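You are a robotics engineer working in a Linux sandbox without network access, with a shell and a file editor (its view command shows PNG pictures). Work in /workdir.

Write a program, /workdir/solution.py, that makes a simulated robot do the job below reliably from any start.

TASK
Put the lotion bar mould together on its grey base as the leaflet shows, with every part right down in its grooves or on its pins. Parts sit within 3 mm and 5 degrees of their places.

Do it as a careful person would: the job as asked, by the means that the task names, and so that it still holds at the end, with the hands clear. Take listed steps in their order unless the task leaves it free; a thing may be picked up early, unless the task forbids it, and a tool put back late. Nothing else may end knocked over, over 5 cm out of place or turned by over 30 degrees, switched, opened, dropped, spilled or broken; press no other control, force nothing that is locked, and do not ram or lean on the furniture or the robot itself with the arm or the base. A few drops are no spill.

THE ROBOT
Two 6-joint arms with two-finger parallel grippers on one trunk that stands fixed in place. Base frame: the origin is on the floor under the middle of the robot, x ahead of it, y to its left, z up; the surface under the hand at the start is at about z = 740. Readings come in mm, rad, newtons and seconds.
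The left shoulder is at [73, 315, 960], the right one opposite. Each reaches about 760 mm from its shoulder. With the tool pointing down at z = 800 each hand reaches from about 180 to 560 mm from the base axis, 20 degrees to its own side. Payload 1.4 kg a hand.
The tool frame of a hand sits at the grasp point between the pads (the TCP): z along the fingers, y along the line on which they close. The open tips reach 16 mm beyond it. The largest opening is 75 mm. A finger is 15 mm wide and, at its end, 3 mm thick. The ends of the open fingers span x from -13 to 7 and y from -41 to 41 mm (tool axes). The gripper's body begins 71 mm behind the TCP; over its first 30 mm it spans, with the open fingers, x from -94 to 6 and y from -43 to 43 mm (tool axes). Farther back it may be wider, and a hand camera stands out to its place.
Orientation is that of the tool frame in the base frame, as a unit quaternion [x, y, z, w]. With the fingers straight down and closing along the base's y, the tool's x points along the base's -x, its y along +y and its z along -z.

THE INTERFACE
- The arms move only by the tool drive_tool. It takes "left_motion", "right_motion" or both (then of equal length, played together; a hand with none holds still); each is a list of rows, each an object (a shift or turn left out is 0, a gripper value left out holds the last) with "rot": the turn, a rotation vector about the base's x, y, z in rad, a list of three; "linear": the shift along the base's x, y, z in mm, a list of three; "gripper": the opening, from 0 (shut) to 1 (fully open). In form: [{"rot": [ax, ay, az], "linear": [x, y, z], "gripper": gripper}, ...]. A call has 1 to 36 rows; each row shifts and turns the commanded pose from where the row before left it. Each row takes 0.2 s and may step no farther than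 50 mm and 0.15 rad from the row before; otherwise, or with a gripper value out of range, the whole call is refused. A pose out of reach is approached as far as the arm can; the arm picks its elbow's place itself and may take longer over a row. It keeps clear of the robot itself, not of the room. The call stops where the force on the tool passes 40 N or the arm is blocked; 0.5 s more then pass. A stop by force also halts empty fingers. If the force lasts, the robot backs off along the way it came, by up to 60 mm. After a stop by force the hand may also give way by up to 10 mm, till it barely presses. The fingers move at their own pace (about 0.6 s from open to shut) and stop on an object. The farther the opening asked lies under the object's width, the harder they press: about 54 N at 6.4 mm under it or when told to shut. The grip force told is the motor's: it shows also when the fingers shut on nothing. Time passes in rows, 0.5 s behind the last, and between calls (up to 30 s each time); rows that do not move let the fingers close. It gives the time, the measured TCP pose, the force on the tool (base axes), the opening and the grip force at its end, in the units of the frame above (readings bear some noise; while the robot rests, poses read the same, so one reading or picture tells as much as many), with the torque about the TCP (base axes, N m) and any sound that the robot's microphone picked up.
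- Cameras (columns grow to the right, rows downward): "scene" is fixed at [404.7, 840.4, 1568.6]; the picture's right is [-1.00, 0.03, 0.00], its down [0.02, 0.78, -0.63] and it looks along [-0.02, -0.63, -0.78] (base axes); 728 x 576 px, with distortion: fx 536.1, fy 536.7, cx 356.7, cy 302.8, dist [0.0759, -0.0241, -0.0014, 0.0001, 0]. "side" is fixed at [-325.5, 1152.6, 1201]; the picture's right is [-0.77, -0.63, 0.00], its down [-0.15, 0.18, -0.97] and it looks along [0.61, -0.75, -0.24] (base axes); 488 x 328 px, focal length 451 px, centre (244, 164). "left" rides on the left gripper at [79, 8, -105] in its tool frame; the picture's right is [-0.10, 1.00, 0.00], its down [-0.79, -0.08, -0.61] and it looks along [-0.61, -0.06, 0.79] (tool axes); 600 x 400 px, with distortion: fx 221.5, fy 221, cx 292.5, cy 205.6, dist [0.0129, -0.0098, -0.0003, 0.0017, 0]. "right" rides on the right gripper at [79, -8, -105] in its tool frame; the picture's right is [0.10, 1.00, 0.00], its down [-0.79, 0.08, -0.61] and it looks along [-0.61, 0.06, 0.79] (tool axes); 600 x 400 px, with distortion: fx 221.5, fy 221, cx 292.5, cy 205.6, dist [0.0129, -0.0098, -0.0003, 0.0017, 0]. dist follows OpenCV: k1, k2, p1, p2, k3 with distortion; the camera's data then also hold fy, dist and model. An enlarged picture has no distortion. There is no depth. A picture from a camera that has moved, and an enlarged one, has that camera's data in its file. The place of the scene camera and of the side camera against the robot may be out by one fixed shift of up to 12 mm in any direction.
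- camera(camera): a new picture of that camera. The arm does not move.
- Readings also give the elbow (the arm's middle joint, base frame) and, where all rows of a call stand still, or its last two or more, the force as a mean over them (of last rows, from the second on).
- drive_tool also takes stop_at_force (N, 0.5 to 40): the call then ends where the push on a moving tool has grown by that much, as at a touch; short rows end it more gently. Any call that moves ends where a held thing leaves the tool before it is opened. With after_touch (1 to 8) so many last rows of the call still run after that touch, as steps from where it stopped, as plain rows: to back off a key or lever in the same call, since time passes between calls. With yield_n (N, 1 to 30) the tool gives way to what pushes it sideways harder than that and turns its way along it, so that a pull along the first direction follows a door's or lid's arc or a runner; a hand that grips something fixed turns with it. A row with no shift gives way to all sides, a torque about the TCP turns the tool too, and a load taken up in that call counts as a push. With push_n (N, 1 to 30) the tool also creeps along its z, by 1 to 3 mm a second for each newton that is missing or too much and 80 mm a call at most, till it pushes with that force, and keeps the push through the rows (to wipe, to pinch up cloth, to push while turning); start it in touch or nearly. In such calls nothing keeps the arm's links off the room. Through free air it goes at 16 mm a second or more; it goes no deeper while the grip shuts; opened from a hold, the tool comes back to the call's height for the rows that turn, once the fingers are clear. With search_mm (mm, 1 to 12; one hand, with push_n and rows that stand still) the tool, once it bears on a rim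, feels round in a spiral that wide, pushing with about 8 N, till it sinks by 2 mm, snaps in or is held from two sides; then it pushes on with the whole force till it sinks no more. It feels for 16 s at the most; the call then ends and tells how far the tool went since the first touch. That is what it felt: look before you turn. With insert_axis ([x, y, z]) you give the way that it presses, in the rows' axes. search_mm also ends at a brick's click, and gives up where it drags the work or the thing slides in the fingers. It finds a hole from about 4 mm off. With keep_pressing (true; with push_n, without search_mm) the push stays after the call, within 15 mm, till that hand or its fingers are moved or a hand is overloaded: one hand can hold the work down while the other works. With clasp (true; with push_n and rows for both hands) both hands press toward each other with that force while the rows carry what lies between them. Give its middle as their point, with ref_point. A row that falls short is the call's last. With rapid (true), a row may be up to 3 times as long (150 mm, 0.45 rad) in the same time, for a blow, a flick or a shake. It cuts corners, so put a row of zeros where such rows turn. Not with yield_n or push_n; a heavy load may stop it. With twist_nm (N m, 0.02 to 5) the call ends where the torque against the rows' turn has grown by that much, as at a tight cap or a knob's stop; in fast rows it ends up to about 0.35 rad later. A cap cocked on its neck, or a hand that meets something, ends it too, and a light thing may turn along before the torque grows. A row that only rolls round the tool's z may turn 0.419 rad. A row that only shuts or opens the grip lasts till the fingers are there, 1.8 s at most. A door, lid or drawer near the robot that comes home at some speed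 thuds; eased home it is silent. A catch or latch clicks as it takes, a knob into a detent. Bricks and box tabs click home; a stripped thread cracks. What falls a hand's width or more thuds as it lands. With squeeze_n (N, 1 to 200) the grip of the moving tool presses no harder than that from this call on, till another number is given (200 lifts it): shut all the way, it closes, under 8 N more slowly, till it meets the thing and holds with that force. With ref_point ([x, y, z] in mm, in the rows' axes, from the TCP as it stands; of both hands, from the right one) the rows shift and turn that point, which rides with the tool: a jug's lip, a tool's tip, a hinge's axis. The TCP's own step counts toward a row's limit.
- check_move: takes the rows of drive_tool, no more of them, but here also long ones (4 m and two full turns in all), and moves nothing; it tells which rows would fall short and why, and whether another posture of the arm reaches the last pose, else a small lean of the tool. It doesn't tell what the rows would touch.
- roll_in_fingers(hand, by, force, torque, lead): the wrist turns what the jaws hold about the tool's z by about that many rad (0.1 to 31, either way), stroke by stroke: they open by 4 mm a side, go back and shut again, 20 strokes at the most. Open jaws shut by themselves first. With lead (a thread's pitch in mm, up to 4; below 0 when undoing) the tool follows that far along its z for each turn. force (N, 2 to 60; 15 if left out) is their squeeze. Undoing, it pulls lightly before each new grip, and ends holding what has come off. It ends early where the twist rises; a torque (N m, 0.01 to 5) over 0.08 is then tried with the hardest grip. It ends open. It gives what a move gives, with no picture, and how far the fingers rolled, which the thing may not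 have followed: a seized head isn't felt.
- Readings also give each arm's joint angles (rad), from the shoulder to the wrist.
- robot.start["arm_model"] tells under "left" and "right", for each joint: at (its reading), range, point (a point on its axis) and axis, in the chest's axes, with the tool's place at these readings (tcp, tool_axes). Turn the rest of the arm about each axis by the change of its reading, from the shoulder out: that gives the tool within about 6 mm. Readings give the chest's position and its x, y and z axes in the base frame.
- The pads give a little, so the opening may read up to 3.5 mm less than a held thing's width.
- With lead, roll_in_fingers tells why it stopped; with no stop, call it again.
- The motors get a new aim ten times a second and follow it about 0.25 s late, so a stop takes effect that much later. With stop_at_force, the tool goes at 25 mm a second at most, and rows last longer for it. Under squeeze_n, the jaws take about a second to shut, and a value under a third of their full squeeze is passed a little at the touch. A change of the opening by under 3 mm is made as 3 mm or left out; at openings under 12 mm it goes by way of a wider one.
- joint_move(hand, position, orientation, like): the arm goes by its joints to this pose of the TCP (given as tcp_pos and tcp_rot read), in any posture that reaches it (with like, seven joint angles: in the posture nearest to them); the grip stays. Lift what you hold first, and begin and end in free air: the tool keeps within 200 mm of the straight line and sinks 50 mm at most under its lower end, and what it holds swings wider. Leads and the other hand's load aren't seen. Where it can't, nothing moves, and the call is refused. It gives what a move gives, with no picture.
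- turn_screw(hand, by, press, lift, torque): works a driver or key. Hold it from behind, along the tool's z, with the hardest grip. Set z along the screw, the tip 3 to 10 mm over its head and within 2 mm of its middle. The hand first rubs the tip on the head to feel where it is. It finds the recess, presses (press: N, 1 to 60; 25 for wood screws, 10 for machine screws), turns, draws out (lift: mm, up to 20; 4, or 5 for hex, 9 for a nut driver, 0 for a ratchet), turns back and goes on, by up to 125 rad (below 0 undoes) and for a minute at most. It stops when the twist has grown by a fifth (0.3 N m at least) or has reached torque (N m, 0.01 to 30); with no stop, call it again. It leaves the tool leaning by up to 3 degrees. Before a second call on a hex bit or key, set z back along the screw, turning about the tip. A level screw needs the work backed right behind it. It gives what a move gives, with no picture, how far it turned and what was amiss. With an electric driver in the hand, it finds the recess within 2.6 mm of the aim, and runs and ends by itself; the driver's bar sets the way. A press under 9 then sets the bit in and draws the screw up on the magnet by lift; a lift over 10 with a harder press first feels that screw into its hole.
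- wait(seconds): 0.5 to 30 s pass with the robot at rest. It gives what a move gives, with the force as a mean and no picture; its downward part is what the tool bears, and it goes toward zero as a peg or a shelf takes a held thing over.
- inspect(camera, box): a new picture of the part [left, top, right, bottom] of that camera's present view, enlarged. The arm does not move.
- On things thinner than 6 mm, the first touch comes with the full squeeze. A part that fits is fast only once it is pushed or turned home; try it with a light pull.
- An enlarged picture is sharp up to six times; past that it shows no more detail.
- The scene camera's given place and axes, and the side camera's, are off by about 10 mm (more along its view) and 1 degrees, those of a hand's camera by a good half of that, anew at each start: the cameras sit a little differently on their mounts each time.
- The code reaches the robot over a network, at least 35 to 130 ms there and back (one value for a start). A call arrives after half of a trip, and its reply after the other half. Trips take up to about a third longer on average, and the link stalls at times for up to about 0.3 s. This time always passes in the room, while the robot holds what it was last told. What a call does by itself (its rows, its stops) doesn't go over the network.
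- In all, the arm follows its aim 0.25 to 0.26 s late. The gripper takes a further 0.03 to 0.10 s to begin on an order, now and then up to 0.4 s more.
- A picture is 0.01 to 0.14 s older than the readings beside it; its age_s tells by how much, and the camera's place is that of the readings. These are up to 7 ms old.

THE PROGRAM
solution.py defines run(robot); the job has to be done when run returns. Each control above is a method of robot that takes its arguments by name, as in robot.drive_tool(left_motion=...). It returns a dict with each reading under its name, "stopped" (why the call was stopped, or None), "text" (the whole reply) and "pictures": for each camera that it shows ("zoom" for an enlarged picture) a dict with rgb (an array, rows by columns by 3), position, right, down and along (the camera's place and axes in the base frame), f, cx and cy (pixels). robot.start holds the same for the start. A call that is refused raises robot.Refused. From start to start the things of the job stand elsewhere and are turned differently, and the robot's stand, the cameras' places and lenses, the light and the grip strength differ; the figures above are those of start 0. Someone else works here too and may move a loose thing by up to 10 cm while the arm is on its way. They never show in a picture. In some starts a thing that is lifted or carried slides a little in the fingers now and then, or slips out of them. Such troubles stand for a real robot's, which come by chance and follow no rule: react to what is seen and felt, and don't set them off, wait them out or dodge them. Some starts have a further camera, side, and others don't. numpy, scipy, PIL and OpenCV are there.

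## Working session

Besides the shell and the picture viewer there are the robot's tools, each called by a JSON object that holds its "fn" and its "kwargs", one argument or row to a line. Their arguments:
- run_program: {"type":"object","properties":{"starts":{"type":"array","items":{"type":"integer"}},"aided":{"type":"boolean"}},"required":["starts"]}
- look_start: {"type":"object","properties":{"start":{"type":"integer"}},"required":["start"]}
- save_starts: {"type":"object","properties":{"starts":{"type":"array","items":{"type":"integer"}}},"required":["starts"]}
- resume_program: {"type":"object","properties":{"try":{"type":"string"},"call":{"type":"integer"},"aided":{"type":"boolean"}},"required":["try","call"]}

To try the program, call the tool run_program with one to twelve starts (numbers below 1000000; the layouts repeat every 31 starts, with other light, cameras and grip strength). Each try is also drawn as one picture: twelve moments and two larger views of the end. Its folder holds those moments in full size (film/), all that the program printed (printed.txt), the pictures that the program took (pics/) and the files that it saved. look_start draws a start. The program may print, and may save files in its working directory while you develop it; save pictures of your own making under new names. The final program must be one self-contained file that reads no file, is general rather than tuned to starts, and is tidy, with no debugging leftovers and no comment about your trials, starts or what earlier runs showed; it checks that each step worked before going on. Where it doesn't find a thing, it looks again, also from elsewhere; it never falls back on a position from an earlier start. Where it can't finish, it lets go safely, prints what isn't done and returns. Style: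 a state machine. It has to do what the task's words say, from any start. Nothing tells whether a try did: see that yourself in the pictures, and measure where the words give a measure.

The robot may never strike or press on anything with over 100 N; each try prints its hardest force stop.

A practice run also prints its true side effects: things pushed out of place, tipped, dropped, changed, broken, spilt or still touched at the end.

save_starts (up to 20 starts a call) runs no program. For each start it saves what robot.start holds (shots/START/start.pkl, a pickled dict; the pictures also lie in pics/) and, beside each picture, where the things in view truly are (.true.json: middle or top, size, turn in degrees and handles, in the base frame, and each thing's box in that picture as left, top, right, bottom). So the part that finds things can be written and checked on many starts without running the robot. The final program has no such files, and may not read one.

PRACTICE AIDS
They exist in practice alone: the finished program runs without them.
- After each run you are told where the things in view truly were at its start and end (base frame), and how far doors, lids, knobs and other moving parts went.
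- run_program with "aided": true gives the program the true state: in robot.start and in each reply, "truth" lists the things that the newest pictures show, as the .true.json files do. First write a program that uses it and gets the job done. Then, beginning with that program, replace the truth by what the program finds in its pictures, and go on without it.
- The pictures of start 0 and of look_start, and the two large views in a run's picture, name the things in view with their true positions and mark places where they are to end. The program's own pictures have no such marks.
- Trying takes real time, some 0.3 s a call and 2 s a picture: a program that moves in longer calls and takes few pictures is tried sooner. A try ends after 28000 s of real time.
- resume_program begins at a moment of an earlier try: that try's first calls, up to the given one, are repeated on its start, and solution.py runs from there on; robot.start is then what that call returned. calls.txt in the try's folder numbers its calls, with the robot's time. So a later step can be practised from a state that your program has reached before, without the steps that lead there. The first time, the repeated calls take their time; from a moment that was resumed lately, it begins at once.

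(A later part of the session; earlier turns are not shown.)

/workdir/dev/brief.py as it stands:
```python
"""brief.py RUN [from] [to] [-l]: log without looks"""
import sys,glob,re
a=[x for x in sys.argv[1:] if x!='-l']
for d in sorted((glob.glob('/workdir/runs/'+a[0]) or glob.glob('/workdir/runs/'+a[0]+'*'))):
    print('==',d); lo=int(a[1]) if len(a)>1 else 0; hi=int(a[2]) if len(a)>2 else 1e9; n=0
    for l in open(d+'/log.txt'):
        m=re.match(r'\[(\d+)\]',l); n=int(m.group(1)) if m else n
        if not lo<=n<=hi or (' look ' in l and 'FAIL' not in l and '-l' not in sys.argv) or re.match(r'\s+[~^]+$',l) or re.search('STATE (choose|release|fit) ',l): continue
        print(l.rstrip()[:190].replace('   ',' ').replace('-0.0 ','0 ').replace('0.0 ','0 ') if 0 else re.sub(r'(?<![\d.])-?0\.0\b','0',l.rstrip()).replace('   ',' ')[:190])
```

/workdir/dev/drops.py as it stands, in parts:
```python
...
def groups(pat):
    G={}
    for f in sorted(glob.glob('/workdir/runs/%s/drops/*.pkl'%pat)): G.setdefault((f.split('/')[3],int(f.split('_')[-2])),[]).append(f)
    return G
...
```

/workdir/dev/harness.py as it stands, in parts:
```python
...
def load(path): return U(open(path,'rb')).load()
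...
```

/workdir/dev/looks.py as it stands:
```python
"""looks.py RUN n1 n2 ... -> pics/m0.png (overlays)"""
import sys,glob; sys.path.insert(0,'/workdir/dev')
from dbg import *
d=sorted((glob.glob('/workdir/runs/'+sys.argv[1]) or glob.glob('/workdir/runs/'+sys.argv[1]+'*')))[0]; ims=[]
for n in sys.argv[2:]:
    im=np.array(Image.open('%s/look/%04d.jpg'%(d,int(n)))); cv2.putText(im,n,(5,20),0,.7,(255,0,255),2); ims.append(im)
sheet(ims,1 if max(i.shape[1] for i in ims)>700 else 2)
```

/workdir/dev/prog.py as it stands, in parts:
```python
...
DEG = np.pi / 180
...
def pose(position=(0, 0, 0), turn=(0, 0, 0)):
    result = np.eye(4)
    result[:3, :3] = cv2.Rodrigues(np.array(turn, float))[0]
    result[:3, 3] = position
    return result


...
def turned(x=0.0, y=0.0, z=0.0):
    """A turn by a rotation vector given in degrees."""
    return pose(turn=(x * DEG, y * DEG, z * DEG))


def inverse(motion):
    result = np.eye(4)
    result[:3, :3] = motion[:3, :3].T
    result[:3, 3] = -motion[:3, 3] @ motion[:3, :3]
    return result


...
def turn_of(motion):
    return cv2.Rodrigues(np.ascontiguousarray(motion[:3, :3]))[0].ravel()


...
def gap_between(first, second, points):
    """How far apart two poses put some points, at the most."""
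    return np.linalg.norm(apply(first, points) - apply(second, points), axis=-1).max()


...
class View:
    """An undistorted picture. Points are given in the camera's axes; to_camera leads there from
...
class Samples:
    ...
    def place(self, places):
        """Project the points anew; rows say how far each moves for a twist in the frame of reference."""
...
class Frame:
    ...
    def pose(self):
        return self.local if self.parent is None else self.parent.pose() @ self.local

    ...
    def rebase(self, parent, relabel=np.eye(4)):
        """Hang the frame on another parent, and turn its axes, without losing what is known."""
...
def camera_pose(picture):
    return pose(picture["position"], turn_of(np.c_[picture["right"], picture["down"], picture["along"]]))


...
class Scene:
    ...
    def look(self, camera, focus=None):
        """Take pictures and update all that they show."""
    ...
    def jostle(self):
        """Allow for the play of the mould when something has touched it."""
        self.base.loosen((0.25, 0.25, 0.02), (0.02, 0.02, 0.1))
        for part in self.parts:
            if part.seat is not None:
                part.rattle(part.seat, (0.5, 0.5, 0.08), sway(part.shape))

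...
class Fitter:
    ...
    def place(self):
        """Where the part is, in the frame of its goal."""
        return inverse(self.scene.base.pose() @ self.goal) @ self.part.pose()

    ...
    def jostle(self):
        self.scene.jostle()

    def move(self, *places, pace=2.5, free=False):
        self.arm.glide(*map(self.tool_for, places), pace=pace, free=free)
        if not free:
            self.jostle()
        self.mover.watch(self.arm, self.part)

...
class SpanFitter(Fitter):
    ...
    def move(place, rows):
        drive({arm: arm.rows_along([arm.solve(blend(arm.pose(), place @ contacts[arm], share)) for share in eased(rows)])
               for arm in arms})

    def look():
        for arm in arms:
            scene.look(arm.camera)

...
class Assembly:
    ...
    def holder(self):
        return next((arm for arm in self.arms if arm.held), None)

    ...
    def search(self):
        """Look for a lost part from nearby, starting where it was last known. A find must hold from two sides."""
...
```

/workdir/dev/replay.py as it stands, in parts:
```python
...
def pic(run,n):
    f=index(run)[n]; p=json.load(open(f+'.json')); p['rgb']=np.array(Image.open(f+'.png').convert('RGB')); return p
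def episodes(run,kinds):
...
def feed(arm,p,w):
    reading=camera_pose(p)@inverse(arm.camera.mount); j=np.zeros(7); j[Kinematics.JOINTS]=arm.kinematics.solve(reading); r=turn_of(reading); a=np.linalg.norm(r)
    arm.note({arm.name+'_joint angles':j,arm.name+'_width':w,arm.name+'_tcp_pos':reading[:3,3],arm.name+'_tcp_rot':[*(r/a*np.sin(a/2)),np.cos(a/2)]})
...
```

View /workdir/pics/m0.png

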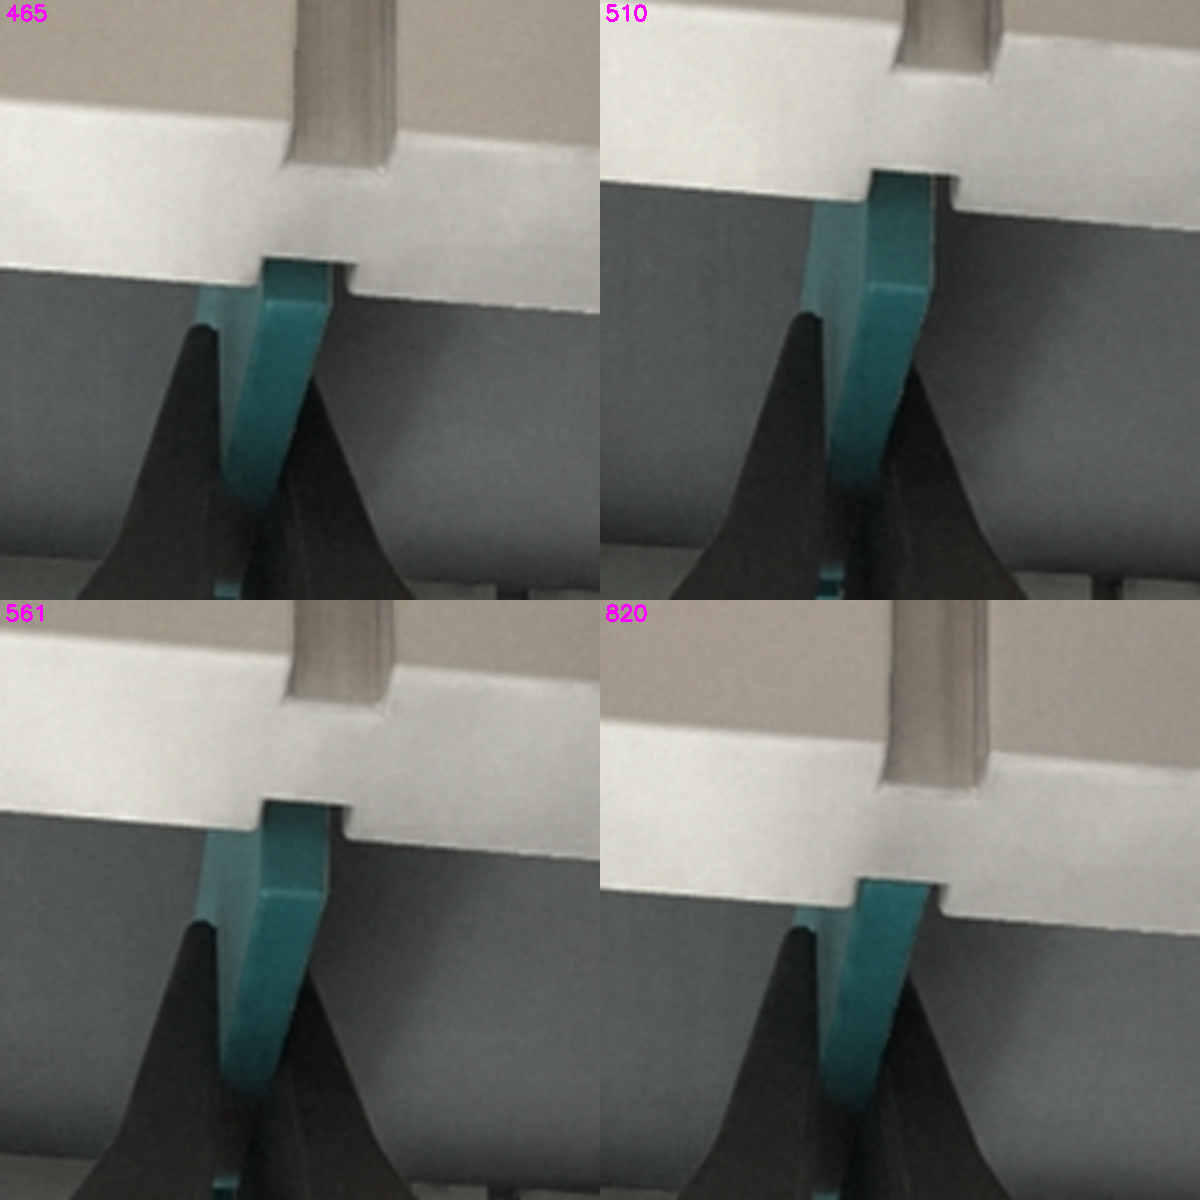

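```bash
cd /workdir && python3 dev/brief.py 027_start30 594 720 | sed -e 's/move to //' -e 's/ hand (\([^|]*\)| [^ ]* \([^ ]*\) [^)]*)/ h \1\2/' | cut -c1-140; python3 dev/brief.py 027_start29 600 640 | sed -e 's/move to //' -e 's/ hand (\([^|]*\)| [^ ]* \([^ ]*\) [^)]*)/ h \1\2/' | cut -c1-140
```

```text
== /workdir/runs/027_start30
[594] STATE route t=578 real=1003
[600] (-0.3 0.5 53.5 | 0 -4.9 -0.1) got (0 -0.4 52.7 | -0.2 -4.8 0) h -5.1 -0.1 40.7 -17.5 m0.96/110 Fz 0.7 bite 1.7 1.7
[603] (-0.3 0.5 43.5 | 0 -4.9 -0.1) got (-2.1 0.6 48.0 | 0.4 -3.7 -0.3) h -3.9 -0.1 39.6 -18.7 m0.96/105 Fz 0 bite 3.9 -0.2
[606] (-0.3 0.5 43.5 | 0 -4.9 -0.1) got (-0.6 1.2 44.8 | 0.2 -5.1 -0.2) h -3.9 0 39.6 -18.7 m0.92/96 Fz -1.1 bite 2.5 1.2
[609] (0 -0.1 41.0 | 0 -4.0 0.2) got (-0.7 0.2 42.2 | 0.3 -4.2 0.2) h -3.9 0 39.5 -18.7 m0.96/94 Fz 0.2 bite 2.7 1.3
[612] (0.2 -0.1 34.2 | 0 -1.2 0.2) got (-1.8 -0.5 33.8 | -0.3 -0.9 0.1) h -3.8 -0.1 39.5 -18.7 m0.98/76 Fz -0.4 bite 3.9 0.2
[615] (0 0 -3.0 | 0 0 0) got (-1.8 -0.2 4.7 | 0.1 0.3 -0.1) h -3.8 0 39.5 -18.7 m0.99/50 Fz 3.7 bite 3.5 0.7
[618] (0 0 -0.3 | 0 0 0) got (-1.8 0.1 5.0 | 0 0.1 0.1) h -3.8 0 39.5 -18.6 m0.98/49 Fz 2.4 bite 3.6 0.6
[621] (0 0 -2.0 | 0 0 0) got (-1.7 0.4 4.3 | 0.1 0.4 0) h -3.9 0 39.5 -18.7 m0.92/52 Fz 1.5 bite 3.3 1.0
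[624] (-1.7 0.4 47.6 | 0.1 0.4 0) got (-2.5 0.5 44.3 | -0.2 1.0 0) h -3.6 0 39.2 -18.9 m0.99/95 Fz -1.1 bite 4.5 -0.1
[627] (-0.3 0.2 53.5 | 0 -4.9 0) got (0 0.4 53.5 | -0.1 -4.8 -0.3) h -3.6 0 39.2 -18.9 m0.78/111 Fz 0.5 bite 1.6 2.1
[630] (-0.3 0.2 43.5 | 0 -4.9 0) got (-0.4 0.3 43.9 | 0.1 -5.0 0) h -3.6 0 39.2 -18.9 m0.98/92 Fz 0.4 bite 2.5 1.7
[633] (-0.3 0.2 41.0 | 0 -4.0 0) got (-2.9 0.5 40.5 | -0.2 -4.0 0.2) h -3.6 0 39.2 -19.0 m0.93/89 Fz -1.0 bite 5.2 -0.7
[636] (-0.3 0.2 41.0 | 0 -4.0 0) got (-1.8 0.8 40.8 | -0.1 -3.8 0.1) h -3.6 0 39.2 -19.0 m0.97/91 Fz 0.2 bite 4.0 0.5
[639] (-0.4 0.2 41.0 | 0 -4.0 0) got (-1.9 0.7 40.5 | -0.1 -3.8 0.1) h -3.6 0 39.2 -19.0 m0.97/90 Fz -1.2 bite 4.0 0.5
[642] (-0.4 0.1 41.0 | 0 -4.0 0) got (-1.9 0.7 40.5 | -0.1 -3.8 0.1) h -3.6 0 39.3 -19.0 m0.97/90 Fz -0.2 bite 4.1 0.5
[645] (-0.2 0.1 34.2 | 0 -1.2 -0.1) got (3.1 1.2 43.7 | -0.1 -4.3 -0.2) h -3.7 -0.1 36.4 -17.0 m0.96/107 Fz 1.7 bite -1.1 5.4
[648] (-0.2 0.1 34.2 | 0 -1.2 -0.1) got (-1.2 -0.2 34.7 | -0.1 -1.0 -0.1) h -3.7 -0.1 36.5 -17.0 m0.93/80 Fz 0.6 bite 3.1 1.3
[651] (0 0 -3.0 | 0 0 0) got (-0.8 0.4 7.0 | 0 -0.5 -0.1) h -3.7 0 36.5 -17.0 m0.91/56 Fz 3.2 bite 2.8 1.5
[654] (0 0 2.0 | 0 0 0) got (-0.8 0.3 7.0 | 0.1 -0.4 -0.1) h -3.7 0 36.6 -16.9 m0.92/52 Fz 1.5 bite 2.9 1.6
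[657] (0 0 0 | 0 0 0) got (-0.9 0 7.1 | 0.1 -0.2 -0.1) h -3.7 0 36.7 -16.9 m0.96/53 Fz 3.2 bite 2.7 1.6
[660] (-0.9 0 47.3 | 0.1 -0.2 -0.1) got (-2.4 0.3 44.5 | 0 -0.1 0) h -3.8 0 36.8 -16.9 m0.95/101 Fz -1.0 bite 4.4 0.2
[663] (-0.2 -0.1 53.5 | 0 -4.9 0.1) got (-1.2 -0.1 52.7 | -0.2 -4.7 0.3) h -3.8 0 37.0 -17.0 m0.92/94 Fz -1.3 bite 3.0 1.1
[666] (-0.2 -0.1 43.5 | 0 -4.9 0.1) got (-0.8 0.4 44.9 | 0.2 -5.0 0.3) h -3.9 0 37.0 -17.0 m0.95/91 Fz 0.9 bite 2.9 1.7
[669] (-0.7 0.2 41.0 | 0 -4.0 0.3) got (-1.9 0.5 41.7 | -0.2 -4.2 0.4) h -3.9 0 37.1 -17.0 m0.90/85 Fz 0 bite 4.2 0.7
[672] (-0.6 0.1 41.0 | 0 -4.0 0.2) got (-1.4 0 41.7 | -0.2 -4.2 0.3) h -3.9 0 37.1 -17.1 m0.96/87 Fz -0.3 bite 3.7 1.2
[675] (-0.4 0.1 34.2 | 0 -1.2 0.2) got (-0.7 -0.3 35.1 | 0.1 -1.5 0.1) h -3.9 0 37.2 -17.1 m0.96/88 Fz -2.0 bite 3.0 1.8
[678] (0 0 -3.0 | 0 0 0) got (-0.7 -0.5 6.2 | 0 -0.4 0.1) h -3.8 0 37.2 -17.1 m0.95/60 Fz 3.0 bite 2.9 1.8
[681] (0 0 1.2 | 0 0 0) got (-0.8 0 6.3 | 0.1 -0.2 0) h -3.8 0 37.3 -17.0 m0.91/51 Fz 1.9 bite 2.9 1.8
[684] (0 0 -0.7 | 0 0 0) got (-0.8 0.4 6.4 | 0.3 -0.1 0) h -3.8 0 37.3 -17.0 m0.91/51 Fz 2.7 bite 2.8 1.9
[687] (-0.8 0.4 47.2 | 0.3 -0.1 0) got (-2.9 0.4 43.7 | 0.3 1.7 0.1) h -3.3 -0.1 38.6 -18.7 m0.95/98 Fz -0.5 bite 4.7 0
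[690] (-0.4 0.1 53.5 | 0 -4.9 0.1) got (0.5 1.4 55.0 | 0.1 -5.0 0) h -3.0 -0.1 37.8 -18.6 m0.89/103 Fz -0.5 bite 1.1 3.0
[693] (-0.4 0.1 43.5 | 0 -4.9 0.1) got (0.4 1.2 46.7 | 0.3 -5.1 0) h -3.1 0 37.9 -18.6 m0.89/102 Fz 0.4 bite 1.4 2.9
[696] (-0.7 0.1 41.0 | 0 -4.0 0.1) got (-1.4 0.5 42.1 | -0.2 -4.3 0.1) h -3.0 0 37.8 -18.6 m0.97/95 Fz 0.1 bite 3.6 1.1
[699] (-0.5 0.1 34.2 | 0 -1.2 0.1) got (5.3 1.1 43.9 | 0.6 -4.2 -0.3) h -3.7 0 36.4 -16.8 m0.98/106 Fz 1.1 bite -3.2 8.1
[702] (-0.5 0.1 34.2 | 0 -1.2 0.1) got (-0.8 -0.3 32.3 | -0.1 -1.0 0.1) h -3.8 0 36.6 -16.8 m0.90/94 Fz 0.4 bite 2.9 2.0
[705] (0 0 -3.0 | 0 0 0) got (-0.8 0.7 6.7 | 0 -0.6 0.2) h -3.7 0 36.6 -16.7 m0.94/53 Fz 3.3 bite 3.1 1.9
[708] (0 0 1.7 | 0 0 0) got (-0.8 0.6 6.7 | 0.1 -0.5 0.1) h -3.7 0 36.7 -16.7 m0.92/50 Fz 2.5 bite 3.2 1.9
[711] (0 0 -0.3 | 0 0 0) got (-2.1 0.4 3.6 | 0.2 1.8 0) h -3.8 0 40.1 -18.7 m0.95/56 Fz 2.6 bite 3.0 2.0
[714] (0 0 -3.0 | 0 0 0) got (-1.6 0.8 3.4 | 0.7 0.5 0.1) h -4.2 0 40.6 -18.4 m0.97/48 Fz 1.4 bite 3.4 1.6
[717] (0 0 -1.6 | 0 0 0) got (-1.3 0.6 3.7 | 0.1 -0.1 0.2) h -4.5 0 41.0 -18.3 m0.99/44 Fz 2.4 bite 3.5 1.6
[720] (0 0 -3.3 | 0 0 0) got (-1.1 0.6 2.8 | 0.4 0.3 0.2) h -4.5 0 41.1 -18.3 m1.00/47 Fz 3.3 bite 3.1 2.1
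== /workdir/runs/027_start29
[602] (0.9 0.5 43.5 | 0 -4.9 0) got (-0.1 0.8 46.2 | -0.2 -4.1 0.1) h -4.9 -0.1 40.8 -12.9 m0.91/121 Fz -0.3 bite 3.2 2.7
[605] (0.9 0.5 43.5 | 0 -4.9 0) got (1.3 0.9 43.4 | 0.1 -5.1 0) h -4.9 -0.1 40.9 -12.9 m0.86/128 Fz -0.9 bite 1.8 4.0
[608] (-0.9 0.3 41.0 | 0 -4.0 0.1) got (0.6 0.4 41.3 | 0 -4.5 -0.1) h -4.9 -0.1 40.9 -12.9 m0.91/119 Fz -0.3 bite 1.7 3.4
[611] (-0.9 0.2 41.0 | 0 -4.0 0.1) got (0.5 0.4 41.3 | 0 -4.5 -0.1) h -4.9 -0.1 40.9 -12.9 m0.90/127 Fz 0.9 bite 1.7 3.3
[614] (-0.8 0.2 41.0 | 0 -4.0 0.1) got (0.5 0.3 41.3 | 0 -4.5 -0.1) h -4.9 -0.1 40.8 -12.8 m0.92/131 Fz -0.3 bite 1.7 3.2
[617] (-0.8 0.2 41.0 | 0 -4.0 0.1) got (0.5 0.3 41.2 | 0 -4.5 -0.1) h -4.9 -0.1 40.8 -12.8 m0.93/131 Fz -0.4 bite 1.7 3.3
[620] (-0.7 0.2 34.2 | 0 -1.2 0.1) got (-1.4 -0.7 33.3 | 0.2 -1.0 0) h -4.9 0 40.8 -12.8 m0.95/125 Fz -0.5 bite 4.6 1.4
[623] (0 0 -3.0 | 0 0 0) got (-2.1 -0.4 3.5 | 0.4 0.2 0) h -5.0 0 40.8 -12.8 m0.94/78 Fz 3.8 bite 4.5 0.9
[626] (0 0 -1.5 | 0 0 0) got (-1.2 0.1 3.5 | 0.3 0.1 0) h -4.9 0 40.8 -12.8 m0.97/80 Fz 3.5 bite 4.0 1.7
[629] (0 0 -3.5 | 0 0 0) got (-0.7 -0.2 2.9 | 0.3 0.4 -0.2) h -4.9 0 40.8 -12.8 m0.96/75 Fz 5.0 bite 3.2 2.3
[638] STATE pick t=597 real=1065 right lock bar at (-0.3 -391.2 8.0 | -0.4 0 0) seat (87.0 0 62.0 | 0 0 90.0) cost 1 approach (-17.2 0 11.8 
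```

```bash
cd /workdir && python3 dev/looks.py 027_start30 642 645 651 && python3 dev/brief.py 027_start30 720 760 -l | cut -c1-200
```

```text
== /workdir/runs/027_start30
[720] look r  bd0.77/519 ct0.64/14 ct0.65/22 ct0.58/86 wl0.77/29 wl0.95/303 wl0.61/195 wl0.97/411 tr0.65/88 pr0.83/203 tr0.68/308 pr1.00/47 lr0.89/46 lr0.98/24 tip [ -2.2 -26.5  48.2] w3.4
[720] move to (0 0 -3.3 | 0 0 0) got (-1.1 0.6 2.8 | 0.4 0.3 0.2) hand (-4.5 0 41.1 | -0.1 -18.3 -0.1) m1.00/47 Fz 3.3 bite 3.1 2.1
[723] look r  bd0.79/521 ct0.51/14 ct0.74/23 ct0.67/86 wl0.81/26 wl0.94/304 wl0.61/203 wl0.97/416 tr0.60/85 pr0.92/203 tr0.67/302 pr1.00/45 lr0.91/46 lr0.98/24 tip [ -2.3 -26.5  48.3] w3.4
[726] look r  bd0.80/513 ct0.77/22 ct0.62/87 wl0.86/27 wl0.93/295 wl0.69/199 wl0.98/410 tr0.83/107 pr0.83/189 tr0.63/296 pr0.99/108 lr0.91/46 lr0.98/23 tip [ -2.3 -26.3  47.4] w13.4
[729] look r  bd0.77/674 ct0.85/36 ct0.70/60 ct0.71/66 ct0.68/20 wl0.88/90 wl0.93/321 wl0.60/228 wl0.98/261 tr0.61/170 pr0.89/213 tr0.61/315 pr1.00/119 lr0.65/65 lr0.94/46 tip [ -1.9 -25.3  
[729] STATE pick t=754 real=1576 right lock bar at (-0.4 -340.9 8.2 | -0.6 0.1 -0.2) seat (87.0 0 62.0 | 0 0 90.0) cost 21 approach (-38.2 0 10.9 | 0 -29.0 0) open 32 depth 14
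[732] look r  be0.67/101 bd0.77/992 ct0.59/58 wl0.70/25 lr0.96/208 lr0.85/239 tip [  77.9 -334.9  103.2] w31.4
[735] look r  be0.91/27 bd0.66/892 ct0.70/37 lr0.93/238 lr0.82/237 tip [  75.1 -338.  26. ] w31.4
[738] look r  be0.99/21 bd0.60/677 ct0.82/11 lr0.86/235 lr0.60/155 tip [  76.2 -337.8  4.7] w31.4
[741] look r  be0.97/22 bd0.59/675 ct0.82/11 lr0.94/193 lr0.75/168 tip [  76.  -337.9  3.9] w17.2
[742] STATE route t=772 real=1593
[745] look r  be0.55/135 bd0.70/190 ct0.94/111 ct0.77/55 wl0.91/21 wl0.90/250 wl0.74/119 wl0.73/68 tr0.67/157 pr0.72/97 tr0.56/90 pr0.63/151 lr0.74/187 tip [ 86.3 -38.2  94.7] w17.2
[748] look r  be0.51/110 bd0.85/183 ct0.85/127 wl0.92/15 wl0.88/271 wl0.75/109 wl0.90/73 tr0.56/154 pr0.60/87 tr0.59/74 pr0.85/149 lr0.71/188 tip [ 86.9 -30. 77.1] w17.2
[748] move to (0 -0.3 21.5 | 0 -3.0 -0.1) got (2.1 0.3 21.3 | -0.2 -2.5 0.3) hand (-38.5 0 10.1 | -0.3 -28.9 0.1) m0.71/188 Fz -1.1
[751] look r  be0.55/117 bd0.73/179 ct0.80/136 wl0.88/289 wl0.79/103 wl0.88/71 tr0.76/147 pr1.00/79 tr0.74/75 pr0.78/146 lr0.74/187 tip [ 86.2 -31.7  75.3] w17.2
[751] move to (0 -0.3 21.5 | 0 -3.0 -0.1) got (0.2 1.0 19.9 | 0.2 -3.0 0.2) hand (-38.4 0 10.0 | -0.3 -29.0 0.1) m0.74/187 Fz -0.2
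[754] look r  be0.54/114 bd0.64/184 ct0.82/119 wl0.86/270 wl0.92/107 wl0.93/72 tr0.61/163 pr0.60/86 tr0.61/75 pr0.71/150 lr0.77/195 tip [ 87.2 -31.5  77.3] w17.2
[754] move to (0.1 -0.3 21.5 | 0 -3.0 -0.1) got (0.4 -0.1 21.9 | -0.3 -3.0 0.1) hand (-38.4 0 10.0 | -0.3 -29.0 0.1) m0.77/195 Fz 1.2
[757] look r  be0.61/124 bd0.39/173 ct0.73/99 wl0.94/280 wl0.82/83 wl0.90/60 tr0.85/161 pr0.54/51 tr0.60/71 pr0.69/119 lr0.72/184 tip [ 86.9 -31.8  69. ] w17.2
[757] move to (0.1 -0.3 11.5 | 0 -3.0 -0.1) got (0 0.3 13.7 | -0.4 -3.3 0) hand (-38.3 0 10.0 | -0.3 -29.0 0.1) m0.72/184 Fz 0.8
[760] look r  be0.64/132 bd0.61/170 ct0.97/57 wl0.87/313 wl0.97/78 wl0.97/59 tr0.88/152 pr0.86/15 tr0.52/68 pr0.78/104 lr0.71/190 tip [ 86.9 -32.8  64.7] w17.2
[760] move to (0.2 -0.2 12.0 | 0 -4.0 -0.1) got (-1.0 0.1 9.7 | -0.1 -3.7 -0.1) hand (-38.4 0 10.0 | -0.3 -29.0 0.1) m0.71/190 Fz -0.2
```

View /workdir/pics/m0.png

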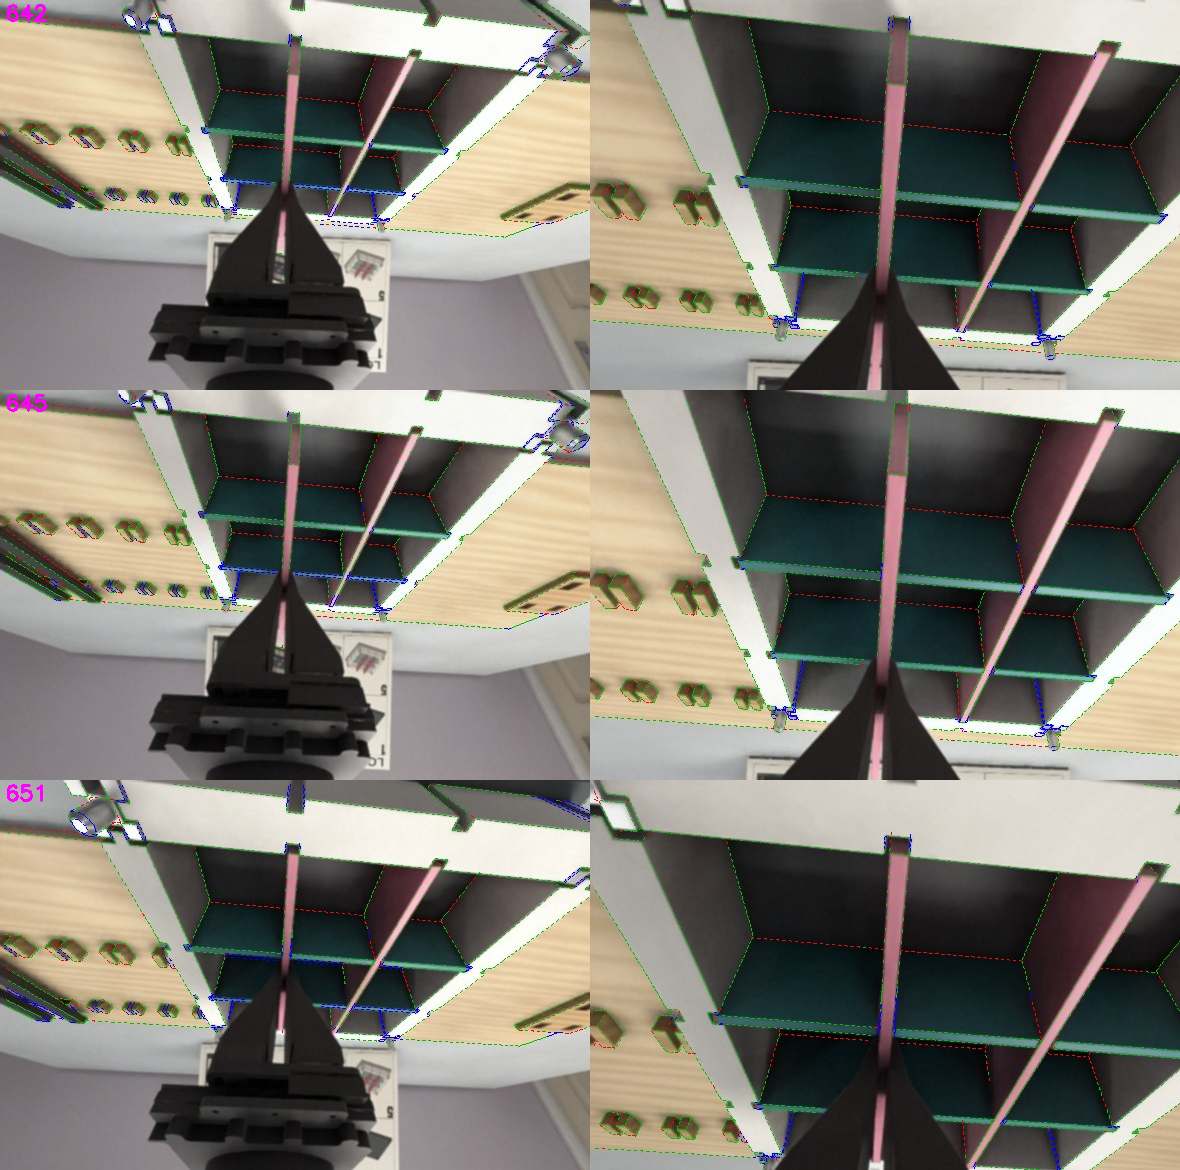

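```bash
cd /workdir && python3 - <<'E'
import glob,re,collections
import numpy as np
out=collections.defaultdict(list)
for f in sorted(glob.glob('/workdir/runs/02[3457]*/log.txt')):
    name=None; first=None; bottom=None
    for l in open(f):
        m=re.search(r'STATE pick .*?(left|right) (\w+).*approach \((\S+) \S+ (\S+) ',l)
        if m: name=m.group(2); nom=float(m.group(4)); nomx=float(m.group(3)); first=bottom=None
        m=re.search(r'move to \(\S+ \S+ (\S+) .*got \((\S+) (\S+) (\S+) \| \S+ (\S+) .*hand \((\S+) \S+ (\S+) \| \S+ (\S+)',l)
        if m:
            v=[float(x) for x in m.groups()]
            if first is None: first=v
            if v[3]<12 and bottom is None and v[0]<0: bottom=v
        if 'STATE release' in l and bottom and abs(first[6]-nom)<8: out[name].append((first[6]-nom,first[5]-nomx,bottom[6]-first[6],bottom[3],bottom[4],bottom[1],bottom[3]+bottom[6]-nom))
np.set_printoptions(precision=1,suppress=True,linewidth=200)
print('cols: first z-nom, first x-nom, z change, height, pitch, along, toolz-nom')
for k,v in out.items():
    v=np.array(v); print(k,len(v)); print(np.percentile(v,[5,25,50,75,95],axis=0))
E
sed -n 1,183p src/c_vision.py
```

```text
cols: first z-nom, first x-nom, z change, height, pitch, along, toolz-nom
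corner 127
[[-1.6 -1.7 -0.1 -0.5 -0.6 -0.5 -1.8]
 [-0.7 -1.   0.  -0.2 -0.4 -0.2 -0.7]
 [-0.2 -0.1  0.1  0.  -0.3  0.1 -0.1]
 [ 0.5  0.4  0.1  0.2 -0.1  0.4  0.6]
 [ 1.8  1.3  0.2  0.5  0.1  0.8  1.8]]
wall 128
[[ -1.7 -39.7  -0.1   0.2  -0.6  -1.2  -1.3]
 [ -0.8  -0.8   0.    0.4  -0.4  -0.5  -0.2]
 [ -0.2  -0.2   0.    0.6  -0.3   0.1   0.6]
 [  0.4   0.4   0.    0.9  -0.2   0.4   1.3]
 [  1.4   1.    0.1   7.8   0.    0.7   6.7]]
teal 68
[[-1.7 -5.1 -1.7  0.2 -0.6 -0.8 -0.7]
 [-0.7 -0.7 -0.1  0.6 -0.4 -0.3  0. ]
 [-0.   0.   0.   0.7 -0.3  0.2  0.6]
 [ 0.5  0.5  0.1  1.  -0.2  0.5  1.1]
 [ 2.1  1.1  0.3  1.8 -0.1  0.9  4.6]]
pink 72
[[-2.1 -1.6 -1.1  0.3 -0.6 -1.1 -1.1]
 [-1.1 -0.6 -0.3  0.7 -0.4 -0.4 -0.2]
 [-0.5 -0.1 -0.1  1.  -0.3  0.   0.7]
 [ 0.2  0.6  0.   1.6 -0.1  0.4  1.6]
 [ 1.4  1.4  0.2  4.3  0.1  0.7  3.9]]
lock 9
[[-1.4 -0.7  0.   0.6 -0.6 -0.7 -0.5]
 [-1.   0.   0.   0.9 -0.4 -0.4  0.5]
 [-0.2  0.3  0.   1.1 -0.3  0.   0.9]
 [ 0.   0.7  0.1  1.5 -0.2  0.4  1.5]
 [ 0.3  1.5  0.1  1.8 -0.1  0.5  1.5]]


# ------------------------------------------------------------------ the gripper, in the tool's axes

FULL_OPENING, FINGERTIP, FINGER_FRONT, PAD_HALF = 75.0, 16.0, 6.1, 7.5
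# Sections through a finger: z, x of its slanted back, inner and outer face beyond half the opening.
FINGER = np.array([(15.5, -2.6, -0.4, 2.9), (8, -12.2, 0, 4.2), (0, -20.6, 0.4, 5.5), (-10.7, -29.6, 0.9, 7.3),
                   (-32, -47.6, 2, 16.1), (-50, -63, 2.9, 23.5), (-60, -94, 3, 25)])
PAD = shift(z=8)


def finger_sections(width, side):
    return np.array([[(x, side * (width / 2 + y), z) for x in (back, FINGER_FRONT) for y in (inner, outer)]
                     for z, back, inner, outer in FINGER])


def finger_outline(width):
    """The edges at which a hand's own camera sees its open fingers against the background."""
    edges = []
    for side in (-1, 1):
        sections = finger_sections(width, side)[:5]
        edges += [(a[k], b[k]) for a, b in zip(sections, sections[1:]) for k in (0, 3)]
        edges.append([(FINGER_FRONT, side * (width / 2 + y), FINGERTIP) for y in (0, 2.4)])
    return Shape("fingers", edges, [])


def gripper_pieces(width):
    """Convex pieces, as corner points, that together cover the gripper."""
    half = max(52.0, width / 2 + 27)
    pieces = [np.array(list(itertools.product((-94, 8), (-half, half), (-54, -100))), float)]
    for side in (-1, 1):
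        sections = finger_sections(width, side)
        pieces += [np.r_[a, b] for a, b in zip(sections, sections[1:])]
    return pieces


# ------------------------------------------------------------------ pictures

def to_pixels(points, focal, centre):
    return points[:, :2] / np.maximum(points[:, 2:], 1.0) * focal + centre


class View:
    """An undistorted picture. Points are given in the camera's axes; to_camera leads there from
    the frame of reference, which is the camera's own unless several views are used together."""

    def __init__(self, picture):
        self.image = cv2.GaussianBlur(np.asarray(picture["rgb"], np.float32), (0, 0), 0.8)
        self.focal = picture["f"]
        self.centre = np.array([picture["cx"], picture["cy"]]) - 0.5
        self.size = np.array(self.image.shape[1::-1])
        self.to_camera = np.eye(4)
        self.covered = np.zeros(self.image.shape[:2], np.uint8)

    def project(self, points):
        return to_pixels(points, self.focal, self.centre)

    def cover(self, pieces):
        for piece in pieces:
            corners = np.clip(np.round(self.project(piece)), -3e4, 3e4).astype(np.int32)
            cv2.fillConvexPoly(self.covered, cv2.convexHull(corners), 1)
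        reach = 2 * int(1.5 + self.focal / 150) + 1
        self.covered = cv2.dilate(self.covered, np.ones((reach, reach), np.uint8))

    def shows(self, points):
        pixels = self.project(points)
        inside = (points[:, 2] > 15) & (pixels > 4).all(1) & (pixels < self.size - 5).all(1)
        columns, rows = pixels[inside].round().astype(int).T
        inside[inside] = self.covered[rows, columns] == 0
        return inside

    def colours(self, pixels):
        pixels = pixels.astype(np.float32)
        return cv2.remap(self.image, pixels[..., 0], pixels[..., 1], cv2.INTER_LINEAR,
                         borderMode=cv2.BORDER_REPLICATE)

    def contrast_across(self, pixels, normals, radius):
        """The colour gradient along each normal, at whole pixels from -radius to radius."""
        line = pixels[:, None] + np.arange(-radius - 1, radius + 2)[None, :, None] * normals[:, None]
        aside = 1.5 * normals[:, None, ::-1] * (1, -1)
        colours = sum(self.colours(line + k * aside) for k in (-1, 0, 1))
        return np.linalg.norm(colours[:, 2:] - colours[:, :-2], axis=2) / 6


def nearest_peaks(contrast):
    """Offset from the middle and height of the peak in each row that is both near and clear."""
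    radius = contrast.shape[1] // 2
    offsets = np.arange(1 - radius, radius)
    left, middle, right = contrast[:, :-2], contrast[:, 1:-1], contrast[:, 2:]
    merit = ((middle > left) & (middle >= right)) * np.minimum(middle, 10) * np.exp(-1.5 * (offsets / radius) ** 2)
    best = np.arange(len(contrast)), merit.argmax(1)
    a, b, c = left[best], middle[best], right[best]
    fraction = np.clip(0.5 * (a - c) / np.minimum(a - 2 * b + c, -1e-6), -0.5, 0.5)
    return offsets[best[1]] + fraction, np.where(merit[best] > 0, b, 0)


def crosses(origin, ends, boxes):
    """Whether the line from the origin to each end runs through one of the boxes."""
    rays = ends - origin
    scale = 1 / np.where(abs(rays) < 1e-9, 1e-9, rays)[:, None]
    first, second = (boxes[:, 0] + 0.06 - origin) * scale, (boxes[:, 1] - 0.06 - origin) * scale
    enter, leave = np.minimum(first, second).max(2), np.maximum(first, second).min(2)
    return ((leave > np.maximum(enter, 0)) & (enter < 1)).any(1)


class Samples:
    """Points on those edges of the first few shapes that a view should show; all shapes may hide them."""

    SPACING = 6.0

    def __init__(self, view, shapes, places, count):
        self.view = view
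        seen = view.to_camera @ np.array(places)
        outlines = [shape.edges_from(inverse(place)[:3, 3]) for shape, place in zip(shapes[:count], seen)]
        owner = np.repeat(np.arange(count), list(map(len, outlines)))
        edges, ends = np.concatenate(outlines), np.concatenate(list(map(apply, seen, outlines)))
        length = np.linalg.norm(view.project(ends[:, 0]) - view.project(ends[:, 1]), axis=1)
        counts = np.where(length > 2.5, np.clip(np.ceil(length / self.SPACING), 1, 150), 0).astype(int)
        edge = np.repeat(np.arange(len(edges)), counts)
        share = ((np.arange(len(edge)) - (np.cumsum(counts) - counts)[edge] + 0.5) / counts[edge])[:, None]
        points = ends[edge, 0] * (1 - share) + ends[edge, 1] * share
        keep = np.flatnonzero(view.shows(points))
        for shape, place in zip(shapes, seen):
            to_shape = inverse(place)
            eye, local = to_shape[:3, 3], apply(to_shape, points[keep])
            behind = crosses(eye, local, np.array([[shape.low, shape.high]]))
            behind[behind] = crosses(eye, local[behind], shape.boxes)
            keep = keep[~behind]
        edge, share = edge[keep], share[keep]
        self.owner = owner[edge]
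        self.points = edges[edge, 0] * (1 - share) + edges[edge, 1] * share
        self.tangents = edges[edge, 1] - edges[edge, 0]
        self.place(places)
        self.weights = np.where(self._crowded(), 0.1, 1.0)

    def place(self, places):
        """Project the points anew; rows say how far each moves for a twist in the frame of reference."""
        places = (self.view.to_camera @ np.array(places))[self.owner]
        points = np.einsum("nij,nj->ni", places[:, :3, :3], self.points) + places[:, :3, 3]
        tangents = np.einsum("nij,nj->ni", places[:, :3, :3], self.tangents)
        self.pixels = self.view.project(points)
        along = self.view.project(points + 1e-4 * tangents) - self.pixels
        self.normals = along[:, ::-1] * (-1, 1) / (np.linalg.norm(along, axis=1)[:, None] + 1e-15)
        depth = np.maximum(points[:, 2:], 1.0)
        pull = np.c_[self.normals, -(self.normals * points[:, :2] / depth).sum(1)] * self.view.focal / depth
        self.rows = np.c_[pull, np.cross(points, pull)] @ adjoint(self.view.to_camera)

    def _crowded(self):
        """Points whose edge runs so close beside another that the picture merges the two."""
        a, b = cKDTree(self.pixels).query_pairs(5.0, output_type="ndarray").T
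        apart = abs(((self.pixels[a] - self.pixels[b]) * self.normals[a]).sum(1))
        close = (abs((self.normals[a] * self.normals[b]).sum(1)) > 0.9) & (apart > 0.5) & (apart < 3.5)
        return np.isin(np.arange(len(self.pixels)), np.r_[a[close], b[close]])

    def contrast(self, radius, chosen=slice(None)):
        pixels = self.pixels[chosen]
        if not len(pixels):
            return np.zeros((0, 2 * radius + 1), np.float32)
        return self.view.contrast_across(pixels, self.normals[chosen], radius)


def crosswise(normals):
    """Which edges run across the way that most of them run in the picture."""
    main = np.linalg.eigh(normals.T @ normals)[1][:, 1]
    return abs(normals @ main) < 0.6


def best_offset(contrast, rows, weights, rng):
    """The draw z from a unit normal prior for which the shifts rows @ z land best on contrast."""
    radius = contrast.shape[1] // 2
    edginess = contrast / (contrast + 5)
    edginess = (edginess - edginess.mean(1, keepdims=True)) * weights[:, None] * min(1.0, 150 / weights.sum())
    starts = np.arange(len(rows)) * contrast.shape[1]
    mean, root = np.zeros(6), np.eye(6)
    for blur in (radius / 10, radius / 14, radius / 20, radius / 40, 0, 0):
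        table = cv2.GaussianBlur(edginess, (0, 1), max(0.7, blur)).ravel()
        draws = mean + rng.standard_normal((300 + 40 * radius, 6)) @ root.T
        draws[0] = mean
        cells = np.clip((draws @ rows.T).astype(np.float32) + radius + 0.5, 0, 2 * radius).astype(np.int32)
        merit = table[cells + starts].sum(1) - 0.25 * (draws ** 2).sum(1)
        elite = draws[np.argsort(-merit)[:24]]
        mean, root = elite[:3].mean(0), np.linalg.cholesky(np.cov(elite.T) + 1e-6 * np.eye(6))
    return mean
```

```bash
cd /workdir && cat dev/again.py dev/replay.py | head -90
```

```text
"""again.py RUN n_end [code]: replay the states leading to look n_end on the recorded pictures"""
from replay import *
class End(BaseException): pass
def again(run,n_end,back=0,quiet=False,save=None):
    run=sorted(glob.glob('/workdir/runs/'+run))[0]
    cks=[(int(os.path.basename(f)[:4]),os.path.getmtime(f),f) for f in glob.glob(run+'/ck/*.pkl')]
    cks=sorted(c for c in cks if c[0]<n_end); n0,_,f=cks[-1-back]
    looks=[]
    for l in open(run+'/log.txt'):
        m=re.match(r'\[(\d+)\] +look (\w)',l)
        if m and n0<int(m.group(1))<=n_end:
            w=re.search(r' w(-?[\d.]+)',l); looks.append((int(m.group(1)),m.group(2),float(w.group(1)) if w else 0,l))
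    class R: Refused=KeyError; n=0; last={}
    harness.RB=R; A=harness.load(f); S=A.scene; pos=[0]; moved=set()
    def upd(arm):
        for n,c,w,_ in looks[pos[0]:]:
            if c==arm.name[0]: feed(arm,pic(run,n),w); return
    def drive(rows,free=True):
        for arm in rows: upd(arm)
    prog.drive=drive
    for arm in S.arms:
        def grip(o,arm=arm): arm.opening=o; upd(arm)
        arm.grip=grip
    out=[]
    def photograph(camera,focus=None):
        if pos[0]>=len(looks): raise End
        n,c,w,l=looks[pos[0]]
        if c!=camera.name[0]: print('diverged'); raise End
        it=iter([pic(run,n-1),pic(run,n)] if focus is not None else [pic(run,n)])
        def picture(region=None):
            p=next(it)
            if camera.parent: camera.parent.reading=camera_pose(p)@inverse(camera.mount)
            return View(p)
        camera.picture=picture; Scene.photograph(S,camera,focus); pos[0]+=1
    def look(camera,focus=None):
        t=time.time()
        try: Scene.look(S,camera,focus); r=''
        except Trouble as e: r='FAIL'; raise
        finally:
            if sys.exc_info()[0] is not End:
                n,c,w,l=looks[pos[0]-1]; out.append((n,r,harness.grades(S)))
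                if not quiet or n==n_end: print('was',l.split(' tip ')[0].rstrip()[:170].replace('   ',' ')); print('now [%d] look %s %s'%(n,c,r),harness.grades(S)[:150],'%.1fs'%(time.time()-t))
                if save and n==n_end: save(S)
    S.photograph=photograph; S.look=look
    try:
        while A.state and pos[0]<len(looks): A.step()
    except End: pass
    return A,out
if __name__=='__main__':
    exec(sys.argv[3] if len(sys.argv)>3 else '')
    for n in sys.argv[2].split(','): again(sys.argv[1],int(n),quiet='-v' not in sys.argv)
"""offline replay of the estimator over recorded pick..release sequences"""
from dbg import *
import prog, harness, glob, sys, re, json, os
from prog import *
@functools.cache
def index(run):
    calls=[int(l.split()[0]) for l in open(run+'/calls.txt') if 'inspect' in l]
    return dict(zip(calls,sorted((f[:-5] for f in glob.glob(run+'/pics/*_zoom.json')),key=lambda f:int(f.split('/')[-1].split('_')[0]))))
def pic(run,n):
    f=index(run)[n]; p=json.load(open(f+'.json')); p['rgb']=np.array(Image.open(f+'.png').convert('RGB')); return p
def episodes(run,kinds):
    L=open(run+'/log.txt').read().split('\n'); out=[]; cur=None
    for l in L:
        m=re.match(r'\[(\d+)\] +(\w+) ?(\w*)',l)
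        if not m: continue
        n=int(m.group(1))
        if m.group(2)=='STATE':
            st=m.group(3)
            if st=='pick': cur=dict(run=run,n=n,looks=[],name=l.split(' at ')[0].split(None,6)[-1],fit=None,line=l)
            elif cur and st=='fit': cur['fit']=n
            elif cur and st in('release','recover'):
                cur['end']=st
                if cur['fit'] and any(k in cur['name'] for k in kinds): out.append(cur)
                cur=None
            elif st in('set_down','hand_over'): cur=None
        elif cur and m.group(2)=='look': cur['looks'].append((n,float(re.search(r' w(-?[\d.]+)\s*$',l).group(1))))
    return out
def feed(arm,p,w):
    reading=camera_pose(p)@inverse(arm.camera.mount); j=np.zeros(7); j[Kinematics.JOINTS]=arm.kinematics.solve(reading); r=turn_of(reading); a=np.linalg.norm(r)
    arm.note({arm.name+'_joint angles':j,arm.name+'_width':w,arm.name+'_tcp_pos':reading[:3,3],arm.name+'_tcp_rot':[*(r/a*np.sin(a/2)),np.cos(a/2)]})
def replay(e,most=99,each=None):
    run=e['run']; A=harness.load(f"{run}/ck/{e['n']:04d}_pick.pkl"); S=A.scene; P=A.errand; arm,part=P.arm,P.part; cam=arm.camera
    if PREP: PREP(A)
    cam.region_around=lambda p:0; part.loosen(.7,.7); k=0
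    for n,w in e['looks']:
        ps=[pic(run,n-1),pic(run,n)]; it=iter(ps)
        def picture(region=None):
            p=next(it); arm.reading=camera_pose(p)@inverse(cam.mount); return View(p)
        cam.picture=picture
```

```bash
cd /workdir && cat > dev/inhand.py <<'E'
"""inhand.py RUNGLOB kinds [code]: in-hand pose changes through each fit, replayed"""
from replay import *
class R: Refused=KeyError; n=0
harness.RB=R
def episode(e):
    run=e['run']; A=harness.load(f"{run}/ck/{e['fit']:04d}_fit.pkl"); S=A.scene; arm=A.holder(); part=arm.held; cam=arm.camera; goal=A.move.goal
    part.rebase(arm,A.move.relabel); cam.region_around=lambda p:0; res=[]; k=0
    for n,w in e['looks']:
        if n<=e['fit']: continue
        ps=[pic(run,n-1),pic(run,n)]; it=iter(ps); k+=1
        def picture(region=None):
            p=next(it); arm.reading=camera_pose(p)@inverse(cam.mount); return View(p)
        cam.picture=picture; feed(arm,ps[0],w)
        if k>2: S.jostle()
        b=part.local; S.look(cam,0); place=inverse(S.base.pose()@goal)@part.pose(); h=inverse(part.local)@turned(y=180)
        res.append((n,place[2,3],turn_of(place)[1]/DEG,h[0,3],h[2,3],turn_of(h)[1]/DEG,part.match,part.shown,gap_between(b,part.local,part.shape.corners)))
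    return res
if __name__=='__main__':
    exec(sys.argv[3] if len(sys.argv)>3 else '')
    for spec in sys.argv[1].split(','):
      g,*only=spec.split(':')
      for run in sorted(glob.glob('/workdir/runs/'+g)):
        for e in episodes(run,sys.argv[2].split(',')):
            if only and str(e['fit']) not in only: continue
            r=episode(e); print(run[-7:],e['name'][0],e['fit'],'first %.1f %.1f %.1f'%r[0][3:6],'jumps',' '.join('%d:(%.1f %.1f %.1f m%.2f)'%(x[0],*x[3:7]) for x in r if x[8]>1.4),'| low',' '.join('%.1f/%.1f'%x[1:3] for x in r if x[1]<14),'minm %.2f'%min(x[6] for x in r),flush=True)
E
cd dev; (python3 inhand.py 027_start30:594,027_start21:516 pink,teal > /tmp/a1.txt 2>&1 &) ; python3 inhand.py 027_start25:432:742,027_start29:584 pink,teal; sleep 15; cat /tmp/a1.txt
```

```text
start25 t 432 first -47.1 40.7 -28.6 jumps 441:(-46.0 40.5 -30.1 m0.87) 444:(-46.9 40.3 -29.4 m0.74) 456:(-46.7 39.0 -27.2 m0.85) 465:(-43.4 38.1 -24.1 m0.79) 468:(-45.0 37.1 -25.8 m0.86) 471:(-44.7 37.5 -26.6 m0.83) 474:(-42.2 39.4 -23.4 m0.70) 477:(-46.2 39.6 -28.3 m0.81) 480:(-43.5 40.8 -25.3 m0.90) 483:(-45.7 40.0 -29.3 m0.75) 486:(-44.3 40.1 -27.7 m0.82) 489:(-42.0 38.9 -24.8 m0.74) 492:(-44.3 37.6 -27.0 m0.87) 504:(-45.0 37.5 -26.0 m0.72) 519:(-43.1 36.9 -26.7 m0.87) 564:(-44.9 37.2 -32.0 m0.77) 567:(-49.0 39.5 -41.3 m0.73) 570:(-44.7 39.6 -31.8 m0.79) 573:(-46.4 42.8 -31.7 m0.72) 576:(-46.5 40.0 -28.1 m0.94) | low 7.2/-4.0 10.8/0.6 8.0/0.2 7.0/-3.9 7.4/4.1 3.8/-2.2 4.0/3.5 1.4/-0.6 5.7/-2.8 8.5/-0.6 9.0/-0.2 8.9/-0.0 7.3/-0.4 3.1/5.6 -5.8/10.8 5.2/8.5 -4.7/3.5 minm 0.59
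start29 p 584 first -5.8 42.6 -12.1 jumps 602:(-4.9 40.8 -12.9 m0.91) | low 3.5/0.2 3.4/0.1 2.8/0.4 minm 0.87
start30 p 594 first -5.1 40.9 -17.5 jumps 597:(-5.1 40.9 -17.5 m0.95) 624:(-3.5 39.0 -19.1 m0.98) 645:(-3.7 36.4 -17.0 m0.95) 687:(-3.3 38.7 -18.8 m0.96) 699:(-3.7 36.4 -16.8 m0.97) 708:(-3.9 40.3 -18.7 m0.99) | low 3.5/-0.9 3.8/-1.0 3.1/-0.7 7.0/-0.5 7.0/-0.4 7.1/-0.2 6.2/-0.4 6.3/-0.2 6.4/-0.1 6.6/-0.6 3.0/1.5 2.9/1.6 3.0/0.3 3.4/-0.2 2.6/0.2 minm 0.79
start21 t 516 first -16.7 40.8 -12.2 jumps 525:(-16.3 39.9 -12.9 m0.89) 531:(-15.1 38.2 -14.3 m0.89) 585:(-13.3 35.9 -16.3 m0.88) | low 5.5/0.4 5.3/0.7 5.2/1.0 6.6/2.5 6.5/2.4 6.3/2.5 minm 0.78
```

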